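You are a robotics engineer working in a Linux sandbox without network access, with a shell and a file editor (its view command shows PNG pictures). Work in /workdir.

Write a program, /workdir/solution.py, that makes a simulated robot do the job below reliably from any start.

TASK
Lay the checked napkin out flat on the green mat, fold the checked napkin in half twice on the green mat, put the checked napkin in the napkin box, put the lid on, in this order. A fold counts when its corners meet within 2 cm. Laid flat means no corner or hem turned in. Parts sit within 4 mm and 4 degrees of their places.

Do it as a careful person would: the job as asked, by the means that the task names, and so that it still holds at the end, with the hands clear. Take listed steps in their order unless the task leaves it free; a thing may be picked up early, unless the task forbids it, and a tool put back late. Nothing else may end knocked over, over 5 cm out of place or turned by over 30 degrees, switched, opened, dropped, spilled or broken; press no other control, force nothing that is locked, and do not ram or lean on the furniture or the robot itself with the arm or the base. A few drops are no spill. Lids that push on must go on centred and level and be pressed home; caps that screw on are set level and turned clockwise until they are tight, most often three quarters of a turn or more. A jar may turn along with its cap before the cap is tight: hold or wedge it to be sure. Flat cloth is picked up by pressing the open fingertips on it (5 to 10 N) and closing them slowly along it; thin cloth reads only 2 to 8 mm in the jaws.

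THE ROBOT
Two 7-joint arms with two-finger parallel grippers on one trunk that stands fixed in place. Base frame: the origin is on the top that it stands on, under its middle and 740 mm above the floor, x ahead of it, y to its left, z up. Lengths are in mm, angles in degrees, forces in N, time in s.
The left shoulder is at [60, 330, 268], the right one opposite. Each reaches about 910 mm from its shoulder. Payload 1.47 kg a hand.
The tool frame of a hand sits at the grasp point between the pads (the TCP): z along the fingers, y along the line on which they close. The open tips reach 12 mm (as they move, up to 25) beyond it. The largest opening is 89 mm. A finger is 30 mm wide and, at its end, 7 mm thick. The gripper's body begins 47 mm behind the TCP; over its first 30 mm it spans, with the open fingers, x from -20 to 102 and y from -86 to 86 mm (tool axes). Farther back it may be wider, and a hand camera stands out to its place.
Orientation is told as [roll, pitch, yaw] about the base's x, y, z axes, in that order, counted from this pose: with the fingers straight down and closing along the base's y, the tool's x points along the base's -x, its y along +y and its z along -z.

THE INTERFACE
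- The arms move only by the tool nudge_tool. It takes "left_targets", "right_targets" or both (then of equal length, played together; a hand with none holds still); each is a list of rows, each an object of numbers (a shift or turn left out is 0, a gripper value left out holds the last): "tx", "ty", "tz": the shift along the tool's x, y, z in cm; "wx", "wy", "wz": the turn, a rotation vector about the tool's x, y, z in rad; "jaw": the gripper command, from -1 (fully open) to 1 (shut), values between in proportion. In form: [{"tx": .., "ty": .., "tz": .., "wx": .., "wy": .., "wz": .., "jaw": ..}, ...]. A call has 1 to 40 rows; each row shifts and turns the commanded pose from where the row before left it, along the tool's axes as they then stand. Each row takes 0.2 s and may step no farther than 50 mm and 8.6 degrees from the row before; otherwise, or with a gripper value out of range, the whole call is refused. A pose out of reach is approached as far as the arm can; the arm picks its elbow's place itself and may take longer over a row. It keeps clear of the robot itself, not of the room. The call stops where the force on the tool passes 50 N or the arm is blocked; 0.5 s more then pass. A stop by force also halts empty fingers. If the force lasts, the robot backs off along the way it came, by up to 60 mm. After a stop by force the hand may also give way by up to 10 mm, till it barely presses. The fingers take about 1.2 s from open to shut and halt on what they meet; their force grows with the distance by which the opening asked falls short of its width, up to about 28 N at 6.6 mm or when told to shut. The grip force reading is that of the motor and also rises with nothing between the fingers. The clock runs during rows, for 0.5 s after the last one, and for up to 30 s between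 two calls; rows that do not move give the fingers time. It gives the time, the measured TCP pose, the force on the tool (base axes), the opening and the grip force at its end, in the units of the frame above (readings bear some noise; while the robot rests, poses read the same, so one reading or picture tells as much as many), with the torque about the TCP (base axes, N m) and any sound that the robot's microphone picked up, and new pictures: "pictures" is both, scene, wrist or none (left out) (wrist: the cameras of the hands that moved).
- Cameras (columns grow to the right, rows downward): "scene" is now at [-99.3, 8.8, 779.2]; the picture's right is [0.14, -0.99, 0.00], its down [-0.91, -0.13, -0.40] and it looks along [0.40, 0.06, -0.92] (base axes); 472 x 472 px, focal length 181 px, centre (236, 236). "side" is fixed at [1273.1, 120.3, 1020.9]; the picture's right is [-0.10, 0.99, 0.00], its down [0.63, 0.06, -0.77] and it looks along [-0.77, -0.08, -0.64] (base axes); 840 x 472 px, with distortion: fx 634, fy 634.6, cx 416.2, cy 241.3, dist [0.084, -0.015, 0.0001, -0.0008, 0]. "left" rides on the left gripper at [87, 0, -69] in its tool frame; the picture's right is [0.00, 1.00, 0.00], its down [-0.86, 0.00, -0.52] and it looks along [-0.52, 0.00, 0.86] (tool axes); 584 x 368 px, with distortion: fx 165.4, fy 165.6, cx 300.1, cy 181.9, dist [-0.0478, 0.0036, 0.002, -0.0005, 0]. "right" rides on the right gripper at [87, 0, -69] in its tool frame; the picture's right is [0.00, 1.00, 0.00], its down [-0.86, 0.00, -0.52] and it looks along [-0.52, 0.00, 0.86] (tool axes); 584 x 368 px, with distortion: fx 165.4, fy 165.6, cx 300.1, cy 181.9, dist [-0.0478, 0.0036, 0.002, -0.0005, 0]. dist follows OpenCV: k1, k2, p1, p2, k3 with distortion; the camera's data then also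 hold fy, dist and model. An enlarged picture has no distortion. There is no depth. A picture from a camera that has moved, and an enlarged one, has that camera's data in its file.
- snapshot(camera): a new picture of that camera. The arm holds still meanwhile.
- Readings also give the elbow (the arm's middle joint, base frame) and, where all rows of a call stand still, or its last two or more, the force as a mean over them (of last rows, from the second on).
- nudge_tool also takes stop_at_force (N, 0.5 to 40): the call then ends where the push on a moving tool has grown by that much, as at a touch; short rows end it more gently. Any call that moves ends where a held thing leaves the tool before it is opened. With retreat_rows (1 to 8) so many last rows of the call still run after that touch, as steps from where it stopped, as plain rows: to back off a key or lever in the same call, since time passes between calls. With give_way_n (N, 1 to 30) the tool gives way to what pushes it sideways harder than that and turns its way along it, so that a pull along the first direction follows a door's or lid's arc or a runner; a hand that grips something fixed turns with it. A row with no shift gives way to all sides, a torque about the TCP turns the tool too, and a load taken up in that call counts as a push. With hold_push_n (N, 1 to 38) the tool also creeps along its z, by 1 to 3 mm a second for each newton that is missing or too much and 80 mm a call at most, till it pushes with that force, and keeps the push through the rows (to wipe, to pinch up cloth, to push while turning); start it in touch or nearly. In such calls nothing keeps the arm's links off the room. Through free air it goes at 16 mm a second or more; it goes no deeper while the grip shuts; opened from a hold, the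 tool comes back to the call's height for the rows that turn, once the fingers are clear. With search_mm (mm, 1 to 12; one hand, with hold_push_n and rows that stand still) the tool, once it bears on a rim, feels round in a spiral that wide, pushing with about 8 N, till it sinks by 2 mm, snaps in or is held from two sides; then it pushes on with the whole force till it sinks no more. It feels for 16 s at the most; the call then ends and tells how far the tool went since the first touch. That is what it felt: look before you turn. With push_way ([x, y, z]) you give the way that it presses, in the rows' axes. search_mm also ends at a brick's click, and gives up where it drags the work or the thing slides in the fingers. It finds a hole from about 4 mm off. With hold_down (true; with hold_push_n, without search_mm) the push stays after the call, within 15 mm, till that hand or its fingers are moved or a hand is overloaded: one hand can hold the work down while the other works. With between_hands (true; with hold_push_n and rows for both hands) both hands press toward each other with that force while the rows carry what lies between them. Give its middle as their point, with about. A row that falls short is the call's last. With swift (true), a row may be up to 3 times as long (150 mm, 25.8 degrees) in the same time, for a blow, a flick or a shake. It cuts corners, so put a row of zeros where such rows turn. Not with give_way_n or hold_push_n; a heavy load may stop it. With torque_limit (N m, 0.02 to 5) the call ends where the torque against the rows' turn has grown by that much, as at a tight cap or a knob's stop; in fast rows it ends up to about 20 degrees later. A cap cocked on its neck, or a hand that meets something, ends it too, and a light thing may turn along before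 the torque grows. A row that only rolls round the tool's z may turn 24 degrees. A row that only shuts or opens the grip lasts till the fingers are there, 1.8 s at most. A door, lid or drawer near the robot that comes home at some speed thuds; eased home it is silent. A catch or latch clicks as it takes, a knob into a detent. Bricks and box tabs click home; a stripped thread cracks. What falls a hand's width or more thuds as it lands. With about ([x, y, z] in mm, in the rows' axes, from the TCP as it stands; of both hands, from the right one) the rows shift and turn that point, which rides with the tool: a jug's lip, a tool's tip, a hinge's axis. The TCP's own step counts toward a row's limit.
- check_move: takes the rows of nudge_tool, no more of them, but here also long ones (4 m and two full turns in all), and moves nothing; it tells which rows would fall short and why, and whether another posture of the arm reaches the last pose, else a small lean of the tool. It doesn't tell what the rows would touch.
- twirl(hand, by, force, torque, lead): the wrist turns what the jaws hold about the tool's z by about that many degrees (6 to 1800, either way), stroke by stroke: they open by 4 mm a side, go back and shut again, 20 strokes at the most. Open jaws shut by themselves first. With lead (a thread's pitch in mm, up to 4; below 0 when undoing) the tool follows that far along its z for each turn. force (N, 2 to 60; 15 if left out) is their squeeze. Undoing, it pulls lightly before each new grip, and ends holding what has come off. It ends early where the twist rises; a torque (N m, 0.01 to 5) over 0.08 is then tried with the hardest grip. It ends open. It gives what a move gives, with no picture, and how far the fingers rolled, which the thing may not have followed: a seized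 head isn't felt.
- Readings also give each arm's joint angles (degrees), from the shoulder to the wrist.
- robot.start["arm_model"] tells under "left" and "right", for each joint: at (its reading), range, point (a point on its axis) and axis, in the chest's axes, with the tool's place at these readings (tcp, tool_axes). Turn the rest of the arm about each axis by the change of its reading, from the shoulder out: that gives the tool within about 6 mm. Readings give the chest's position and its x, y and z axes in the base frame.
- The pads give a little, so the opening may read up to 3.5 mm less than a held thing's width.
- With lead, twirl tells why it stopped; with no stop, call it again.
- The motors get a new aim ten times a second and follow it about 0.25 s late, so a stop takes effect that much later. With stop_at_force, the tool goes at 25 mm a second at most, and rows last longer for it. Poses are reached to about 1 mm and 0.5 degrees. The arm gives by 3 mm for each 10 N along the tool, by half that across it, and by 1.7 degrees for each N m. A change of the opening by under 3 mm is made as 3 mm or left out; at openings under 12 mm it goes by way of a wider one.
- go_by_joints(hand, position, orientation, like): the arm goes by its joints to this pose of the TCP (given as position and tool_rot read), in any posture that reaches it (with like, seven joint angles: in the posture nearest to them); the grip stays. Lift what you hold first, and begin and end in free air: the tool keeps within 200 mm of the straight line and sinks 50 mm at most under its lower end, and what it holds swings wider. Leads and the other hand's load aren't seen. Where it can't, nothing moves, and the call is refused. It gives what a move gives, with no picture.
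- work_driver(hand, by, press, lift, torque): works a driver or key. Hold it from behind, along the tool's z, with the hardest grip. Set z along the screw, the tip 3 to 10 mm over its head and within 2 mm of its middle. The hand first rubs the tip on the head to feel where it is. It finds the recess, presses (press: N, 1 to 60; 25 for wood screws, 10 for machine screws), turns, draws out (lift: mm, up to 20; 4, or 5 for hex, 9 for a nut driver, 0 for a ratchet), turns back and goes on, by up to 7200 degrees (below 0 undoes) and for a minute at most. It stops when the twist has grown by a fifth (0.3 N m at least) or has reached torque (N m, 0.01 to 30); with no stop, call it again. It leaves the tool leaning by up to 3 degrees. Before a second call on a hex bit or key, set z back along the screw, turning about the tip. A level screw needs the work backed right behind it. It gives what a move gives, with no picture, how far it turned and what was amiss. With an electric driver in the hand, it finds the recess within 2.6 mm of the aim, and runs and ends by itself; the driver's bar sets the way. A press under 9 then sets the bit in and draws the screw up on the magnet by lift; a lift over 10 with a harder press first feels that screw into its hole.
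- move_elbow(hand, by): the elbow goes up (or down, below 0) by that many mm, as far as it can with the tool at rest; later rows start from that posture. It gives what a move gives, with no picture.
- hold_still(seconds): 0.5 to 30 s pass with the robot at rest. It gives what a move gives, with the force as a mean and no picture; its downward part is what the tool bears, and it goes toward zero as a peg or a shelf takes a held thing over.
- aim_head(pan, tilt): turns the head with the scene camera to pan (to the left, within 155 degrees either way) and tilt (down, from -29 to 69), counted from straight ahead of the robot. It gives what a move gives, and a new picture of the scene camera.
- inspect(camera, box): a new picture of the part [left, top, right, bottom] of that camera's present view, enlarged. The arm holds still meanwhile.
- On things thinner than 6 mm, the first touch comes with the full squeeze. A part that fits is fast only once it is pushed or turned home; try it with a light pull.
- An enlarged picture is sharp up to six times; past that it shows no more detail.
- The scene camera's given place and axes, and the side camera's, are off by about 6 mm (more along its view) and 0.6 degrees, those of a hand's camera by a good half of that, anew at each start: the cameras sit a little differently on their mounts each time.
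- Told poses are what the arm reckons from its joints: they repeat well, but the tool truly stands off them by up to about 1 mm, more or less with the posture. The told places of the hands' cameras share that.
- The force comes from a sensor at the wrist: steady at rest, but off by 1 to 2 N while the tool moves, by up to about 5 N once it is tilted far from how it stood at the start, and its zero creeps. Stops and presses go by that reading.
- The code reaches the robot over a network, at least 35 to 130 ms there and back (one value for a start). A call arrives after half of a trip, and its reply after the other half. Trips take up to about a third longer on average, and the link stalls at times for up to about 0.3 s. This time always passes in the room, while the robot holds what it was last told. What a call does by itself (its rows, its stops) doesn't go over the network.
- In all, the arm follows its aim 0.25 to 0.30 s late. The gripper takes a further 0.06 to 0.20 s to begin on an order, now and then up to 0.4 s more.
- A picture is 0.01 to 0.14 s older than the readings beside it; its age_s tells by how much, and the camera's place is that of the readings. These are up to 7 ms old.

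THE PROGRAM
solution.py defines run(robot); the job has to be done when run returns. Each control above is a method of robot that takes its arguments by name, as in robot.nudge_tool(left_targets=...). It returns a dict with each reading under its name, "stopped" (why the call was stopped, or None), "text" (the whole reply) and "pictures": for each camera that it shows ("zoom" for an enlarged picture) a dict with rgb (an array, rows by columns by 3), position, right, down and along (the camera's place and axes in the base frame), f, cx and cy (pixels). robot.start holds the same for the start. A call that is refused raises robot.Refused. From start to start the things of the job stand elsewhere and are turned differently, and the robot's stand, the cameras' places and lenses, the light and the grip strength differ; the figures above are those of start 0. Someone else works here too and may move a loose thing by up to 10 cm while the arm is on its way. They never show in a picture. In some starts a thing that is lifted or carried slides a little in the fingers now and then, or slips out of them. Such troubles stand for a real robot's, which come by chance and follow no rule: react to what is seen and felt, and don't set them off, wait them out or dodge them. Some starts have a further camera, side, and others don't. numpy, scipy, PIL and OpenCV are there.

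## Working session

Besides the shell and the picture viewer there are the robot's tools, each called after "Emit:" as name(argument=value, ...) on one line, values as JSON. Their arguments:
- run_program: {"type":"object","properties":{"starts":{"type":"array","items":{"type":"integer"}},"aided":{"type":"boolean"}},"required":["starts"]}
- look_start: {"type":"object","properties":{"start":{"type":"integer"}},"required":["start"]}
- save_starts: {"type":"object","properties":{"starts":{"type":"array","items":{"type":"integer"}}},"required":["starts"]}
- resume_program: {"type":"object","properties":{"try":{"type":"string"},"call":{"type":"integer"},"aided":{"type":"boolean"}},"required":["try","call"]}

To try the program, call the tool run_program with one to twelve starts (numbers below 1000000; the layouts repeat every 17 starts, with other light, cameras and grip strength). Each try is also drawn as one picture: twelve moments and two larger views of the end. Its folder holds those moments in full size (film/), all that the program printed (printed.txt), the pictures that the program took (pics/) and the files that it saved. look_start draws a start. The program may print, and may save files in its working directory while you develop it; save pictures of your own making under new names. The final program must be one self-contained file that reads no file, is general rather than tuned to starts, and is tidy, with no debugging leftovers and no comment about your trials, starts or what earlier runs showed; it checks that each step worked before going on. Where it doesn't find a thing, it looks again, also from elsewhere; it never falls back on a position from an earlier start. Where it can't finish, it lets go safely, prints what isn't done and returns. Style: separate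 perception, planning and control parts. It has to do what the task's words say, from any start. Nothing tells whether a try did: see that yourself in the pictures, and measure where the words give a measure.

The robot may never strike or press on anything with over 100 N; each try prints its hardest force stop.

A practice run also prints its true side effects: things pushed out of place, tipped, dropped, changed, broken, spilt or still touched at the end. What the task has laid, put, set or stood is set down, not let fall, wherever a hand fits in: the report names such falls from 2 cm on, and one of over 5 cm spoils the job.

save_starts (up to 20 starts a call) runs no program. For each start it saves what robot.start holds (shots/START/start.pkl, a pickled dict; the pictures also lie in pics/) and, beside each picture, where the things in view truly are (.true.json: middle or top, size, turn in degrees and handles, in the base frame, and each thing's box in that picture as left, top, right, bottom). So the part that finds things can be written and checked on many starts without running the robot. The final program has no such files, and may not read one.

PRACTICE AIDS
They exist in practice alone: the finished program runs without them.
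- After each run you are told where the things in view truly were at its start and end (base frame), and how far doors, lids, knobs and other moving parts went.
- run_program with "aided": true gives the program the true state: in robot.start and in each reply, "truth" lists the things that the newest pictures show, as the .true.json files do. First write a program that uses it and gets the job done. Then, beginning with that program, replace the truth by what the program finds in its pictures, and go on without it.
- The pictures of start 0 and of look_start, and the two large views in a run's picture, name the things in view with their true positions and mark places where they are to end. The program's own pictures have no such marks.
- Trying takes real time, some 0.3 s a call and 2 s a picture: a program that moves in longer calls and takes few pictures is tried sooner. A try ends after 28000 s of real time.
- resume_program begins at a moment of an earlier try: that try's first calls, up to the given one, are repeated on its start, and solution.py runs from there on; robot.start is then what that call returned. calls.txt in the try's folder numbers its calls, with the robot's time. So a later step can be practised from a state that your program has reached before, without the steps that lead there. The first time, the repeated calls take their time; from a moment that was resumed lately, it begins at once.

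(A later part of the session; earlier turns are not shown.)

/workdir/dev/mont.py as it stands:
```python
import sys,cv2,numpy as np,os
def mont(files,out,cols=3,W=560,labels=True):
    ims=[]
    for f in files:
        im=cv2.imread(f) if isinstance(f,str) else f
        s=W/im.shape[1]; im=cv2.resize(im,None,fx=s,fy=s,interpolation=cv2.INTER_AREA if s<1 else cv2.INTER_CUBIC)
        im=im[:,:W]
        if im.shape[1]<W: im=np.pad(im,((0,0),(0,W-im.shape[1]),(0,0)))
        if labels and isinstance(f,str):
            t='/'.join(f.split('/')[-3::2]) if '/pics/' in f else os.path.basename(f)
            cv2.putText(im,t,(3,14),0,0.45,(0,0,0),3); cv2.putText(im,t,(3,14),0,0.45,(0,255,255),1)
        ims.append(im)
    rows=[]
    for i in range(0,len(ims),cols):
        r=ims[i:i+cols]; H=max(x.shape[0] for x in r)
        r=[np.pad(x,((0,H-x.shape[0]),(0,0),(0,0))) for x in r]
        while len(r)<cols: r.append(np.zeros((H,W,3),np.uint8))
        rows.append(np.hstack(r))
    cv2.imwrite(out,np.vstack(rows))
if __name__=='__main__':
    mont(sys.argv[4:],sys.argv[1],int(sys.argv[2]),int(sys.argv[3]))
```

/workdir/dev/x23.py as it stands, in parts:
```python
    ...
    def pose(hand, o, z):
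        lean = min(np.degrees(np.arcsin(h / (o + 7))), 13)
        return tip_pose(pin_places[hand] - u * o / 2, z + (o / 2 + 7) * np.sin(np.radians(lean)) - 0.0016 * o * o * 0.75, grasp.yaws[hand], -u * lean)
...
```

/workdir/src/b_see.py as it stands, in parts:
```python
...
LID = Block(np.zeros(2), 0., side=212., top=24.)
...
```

```bash
cd /workdir; cat > dev/sum.sh <<'E'
#!/bin/bash
# usage: sum.sh RUN starts...
r=$1; shift
for s in "$@"; do echo "=== $s"; grep -E "NOTE (plan|gap|SETBACK|TROUBLE|flat|FOLD|lower|landed|skirt|STAGE [^u]|EXC|PACK|LID|MOVED)|TRUE napkin \[|^    !" runs/${r}_start$s/log.txt | grep -v "changed by as much" | grep -v "rows .* reach" | sed -e 's/  NOTE //; s/  TRUE napkin /   T /; s/; the commanded pose.*//; s/, /,/g' | cut -c1-150; done
E
dev/sum.sh 027 14 7 | cut -c1-140
```

```text
=== 14
   T [[499,-215,1],[413,-126,1],[421,-163,52],[374,-323,3]] open 0.25 top 53.0 d [124,64,174,165,107,201]
flat? [189.3 184.5 148.2 158.8] stray 28.4 short [24.  13.1  5.2 34.4] skew 42.4 share 0.28
    ! every row is in reach
plan tip w308 r t-170 c90 -450
gap 0.0 -> None
   T [[385,-154,1],[357,-293,10],[365,-174,3],[395,112,1]] open 0.53 top 31.0 d [142,119,288,266,28,407]
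flat? [316.4 302.5 381.7 254.7] stray 55.2 short [  2.5 136.8   8.5  55.6] skew 320.7 share 0.61
    ! every row is in reach
plan loose w414 rl t2 c180 -296
gap 334.9 -> 364.3
   T [[375,-67,1],[266,-279,1],[493,-81,1],[280,101,1]] open 0.62 top 21.0 d [238,301,280,193,119,380]
flat? [197.1 340.2 343.  293.5] stray 21.5 short [ 5.2 34.1  3.7 49.8] skew 207.0 share 0.69
    ! every row is in reach
plan loose w308 lr t46 c0 -344
gap 232.6 -> 249.4
   T [[307,-153,9],[583,-171,1],[543,132,1],[348,109,1]] open 0.78 top 26.0 d [277,306,196,265,370,366]
flat? [281.  321.9 252.7 303.7] stray 13.7 short [ 0.8 10.5  3.8 15.9] skew 21.0 share 0.88
    ! every row is in reach
plan hem w308 lr t4 c180 -368
gap 258.1 -> 262.6
   T [[246,-218,7],[549,-223,1],[552,88,1],[277,55,1]] open 0.96 top 12.0 d [303,311,277,275,433,389]
flat? [319.4 319.3 308.6 318.8] stray 20.2 short [ 7.   5.7  4.4 27.8] skew 3.9 share 1.05
plan sweep [array([ 504.6,-209.6]),array([506.9, 75.7])]
plan sweep [array([303.6, 64.4]),array([ 283.7,-210.1])]
   T [[246,-218,7],[550,-222,1],[549,90,1],[277,54,1]] open 0.96 top 12.0 d [304,312,274,274,432,388]
flat? [318.3 320.4 307.6 319.4] stray 21.0 short [ 6.2  5.2  4.9 29.3] skew 3.3 share 1.05
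    ! every row is in reach
plan hem w308 rl t-0 c0 -368
gap 287.4 -> 282.1
   T [[280,-192,8],[582,-194,1],[582,114,1],[301,89,1]] open 0.96 top 13.0 d [302,308,282,282,430,399]
flat? [318.6 316.9 312.9 319.9] stray 15.0 short [ 5.5  6.9  5.  21.9] skew 1.9 share 1.06
plan sweep [array([ 534.9,-183.7]),array([537.7,101.8])]
plan sweep [array([323.9, 92.8]),array([ 317. ,-181.5])]
   T [[279,-192,7],[584,-197,1],[584,115,1],[302,93,1]] open 0.97 top 8.0 d [305,312,283,286,433,405]
flat? [316.5 319.2 314.3 319.9] stray 13.0 short [ 4.   4.8  3.6 18.5] skew 4.6 share 1.07
    ! every row is in reach
plan hem w308 lr t-89 c180 -368
gap 282.0 -> 279.2
   T [[248,73,17],[251,-218,2],[556,-233,1],[534,57,1]] open 0.96 top 17.0 d [291,305,291,287,434,395]
flat? [319.4 315.8 320.1 316.8] stray 13.5 short [ 1.3 10.3  3.5 20.1] skew 2.0 share 1.07
plan sweep [array([285.6, 65.5]),array([ 290.9,-219.9])]
plan sweep [array([ 508.2,-221.7]),array([502.8, 61.9])]
   T [[246,75,15],[248,-221,1],[554,-234,1],[536,61,1]] open 0.98 top 15.0 d [296,306,296,291,437,403]
flat? [316.7 321.7 314.5 319.7] stray 12.3 short [ 9.6  3.4 18.1  3. ] skew 4.6 share 1.07
    ! every row is in reach
plan hem w308 lr t-90 c180 -368
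gap 285.7 -> 283.0
   T [[569,67,13],[260,81,2],[248,-224,1],[533,-229,1]] open 0.97 top 13.0 d [310,305,285,298,433,413]
flat? [315.4 321.6 319.6 316.4] stray 12.6 short [ 6.4 16.9  0.9  5.9] skew 1.3 share 1.07
plan sweep [array([ 502.1,-226.8]),array([525.7, 59.9])]
plan sweep [array([301.3, 65.7]),array([ 290.8,-215. ])]
   T [[568,68,11],[259,82,2],[245,-225,1],[536,-229,1]] open 0.97 top 11.0 d [309,307,291,299,436,416]
TROUBLE dev time cap
=== 7
   T [[469,-28,4],[386,41,1],[404,44,28],[352,-124,5]] open 0.22 top 58.0 d [108,33,177,151,100,169]
flat? [149.  167.9 147.6 150.4] stray 25.1 short [15.5  7.4 18.3 18.3] skew 4.7 share 0.25
    ! every row is in reach
plan tip w308 r t-155 c90 -450
gap 0.0 -> None
   T [[358,6,4],[338,-195,4],[387,-43,4],[396,224,1]] open 0.53 top 31.0 d [202,160,267,221,57,423]
flat? [405.4 270.3 351.5 129. ] stray 33.2 short [ 0.7 77.5  6.7 34.3] skew 218.9 share 0.59
    ! every row is in reach
plan loose w414 rl t8 c180 -296
gap 343.9 -> 369.0
   T [[365,-2,1],[279,-219,3],[477,3,1],[281,222,1]] open 0.63 top 23.0 d [233,297,294,239,112,441]
flat? [298.5 343.5 332.2 230.4] stray 25.0 short [10.1 54.1  5.1 41.5] skew 266.8 share 0.69
    ! every row is in reach
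plan loose w308 lr t39 c0 -344
gap 236.2 -> 256.8
   T [[258,-111,8],[545,-120,3],[494,174,1],[279,199,1]] open 0.81 top 26.0 d [287,298,216,311,370,415]
flat? [284.9 315.3 249.6 311.5] stray 11.8 short [ 1.2 14.4  5.8  3.8] skew 43.8 share 0.88
    ! every row is in reach
plan hem w308 lr t4 c180 -368
gap 282.9 -> 280.6
   T [[256,-156,9],[566,-149,7],[553,163,1],[247,146,1]] open 0.97 top 10.0 d [310,312,306,302,436,435]
flat? [312.2 317.9 315.4 311.4] stray 3.4 short [4.8 0.4 2.2 1. ] skew 6.9 share 1.05
    ! every row is in reach
plan hem w319 lr t-1 c90 -35
    ! stopped in row 1 (right hand): the held thing left the tool
   T [[241,93,135],[544,94,134],[540,-109,6],[242,-99,13]] open 0.65 top 145.0 d [303,240,298,227,383,378]
lower left [ 232.1 -113. ] guess [230.6 -77. ]
   T [[241,93,135],[544,93,134],[540,-109,6],[242,-99,13]] open 0.65 top 145.0 d [303,239,298,227,383,378]
lower right [ 537.4 -113. ] guess [549.4 -77. ]
   T [[236,-70,19],[539,-71,20],[540,-109,6],[241,-101,12]] open 0.5 top 30.0 d [303,41,299,32,307,300]
lower left [ -76.4 -127.5] guess [ 232.1 -113. ]
SETBACK round a lower corner is not to be seen
   T [[234,-86,11],[541,-86,4],[541,-109,5],[241,-101,13]] open 0.5 top 17.0 d [307,23,300,17,308,301]
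flat? [315.7 160.7 323.2 162.6] stray 6.1 short [8.1 2.1 4.4 3.6] skew 6.3 share 0.55
    ! every row is in reach
plan loose w308 rl t-90 c0 -344
gap 298.7 -> 289.4
   T [[430,156,4],[439,-152,4],[331,-159,5],[333,146,13]] open 0.63 top 25.0 d [308,108,305,98,330,316]
flat? [316.9 204.9 317.7 210.5] stray 13.0 short [ 8.8  1.2 14.1  9.7] skew 0.4 share 0.69
    ! every row is in reach
plan hem w308 rl t-1 c180 -368
gap 277.0 -> 277.6
   T [[550,163,13],[550,-148,9],[248,-152,1],[250,155,12]] open 0.98 top 13.0 d [311,302,307,300,437,426]
flat? [313.4 318.9 311.9 318.7] stray 4.9 short [3.4 6.3 3.  1.7] skew 0.4 share 1.06
    ! every row is in reach
plan hem w308 lr t0 c-90 -35
   T [[543,-92,131],[544,100,1],[237,109,7],[244,-93,144]] open 0.66 top 144.0 d [232,307,244,299,387,384]
lower left [548.7 107. ] guess [544.2  77. ]
lower right [233.3 111. ] guess [235.8  77. ]
   T [[543,67,17],[544,100,1],[236,109,6],[245,69,29]] open 0.51 top 29.0 d [37,308,47,298,310,302]
lower left [547.2 103.5] guess [548.7 107. ]
   T [[543,67,17],[544,100,1],[236,109,6],[245,68,29]] open 0.51 top 29.0 d [37,308,48,298,310,302]
lower right [-75.2 137.5] guess [233.3 111. ]
SETBACK round a lower corner is not to be seen
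   T [[542,79,8],[545,100,1],[236,110,5],[247,80,20]] open 0.52 top 20.0 d [22,309,35,295,308,299]
flat? [327.2 161.6 314.8 165.8] stray 3.6 short [4.1 2.  5.7 1.5] skew 0.9 share 0.56
    ! every row is in reach
plan loose w308 rl t-89 c0 -344
gap 277.0 -> 281.3
   T [[519,-155,1],[281,9,9],[533,166,5],[510,135,31]] open 0.52 top 31.0 d [289,297,47,292,321,262]
flat? [246.2 346.7 191.4 196.2] stray 43.9 short [24.6 20.   7.7 51.5] skew 38.2 share 0.57
    ! every row is in reach
plan loose w308 rl t-54 c180 -344
gap 255.6 -> 282.9
   T [[256,-159,1],[247,152,5],[526,157,7],[505,-145,15]] open 0.89 top 25.0 d [311,279,303,250,416,394]
flat? [288.  318.1 294.  313.2] stray 14.9 short [18.2 13.3  3.1 11.1] skew 10.2 share 0.96
    ! every row is in reach
plan hem w308 rl t2 c0 -368
gap 279.0 -> 280.0
   T [[224,-161,1],[234,152,10],[533,151,3],[524,-146,19]] open 0.97 top 19.0 d [313,299,298,301,439,416]
TROUBLE dev time cap
```

```bash
cd /workdir; for s in 14 7; do python3 dev/mont.py v/m$s.png 6 1900 runs/027_start$s/top_*.png; done; ls runs/027_start14 | head -50
```

```text
calls.txt
film
film.png
log.txt
pics
printed.txt
solution.py
state_0085.pkl
state_0098.pkl
state_0111.pkl
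state_0124.pkl
state_0142.pkl
state_0159.pkl
state_0173.pkl
state_0190.pkl
state_0205.pkl
state_0222.pkl
state_0236.pkl
top_01.png
top_02.png
top_03.png
top_04.png
top_05.png
top_06.png
top_07.png
top_08.png
top_09.png
top_10.png
top_11.png
top_12.png
```

View /workdir/v/m14.png

```text
read_image /workdir/v/m14.png failed: ret.returncode=1, ret.stderr=b'convert: the picture is 11400x2946 pixels; each side may be at most 4096\n'
```

View /workdir/v/m7.png

```text
read_image /workdir/v/m7.png failed: ret.returncode=1, ret.stderr=b'convert: the picture is 11400x7175 pixels; each side may be at most 4096\n'
```

```bash
cd /workdir; for s in 14 7; do python3 dev/mont.py v/m$s.png 4 480 runs/027_start$s/top_*.png; done
```

```text
(no output)
```

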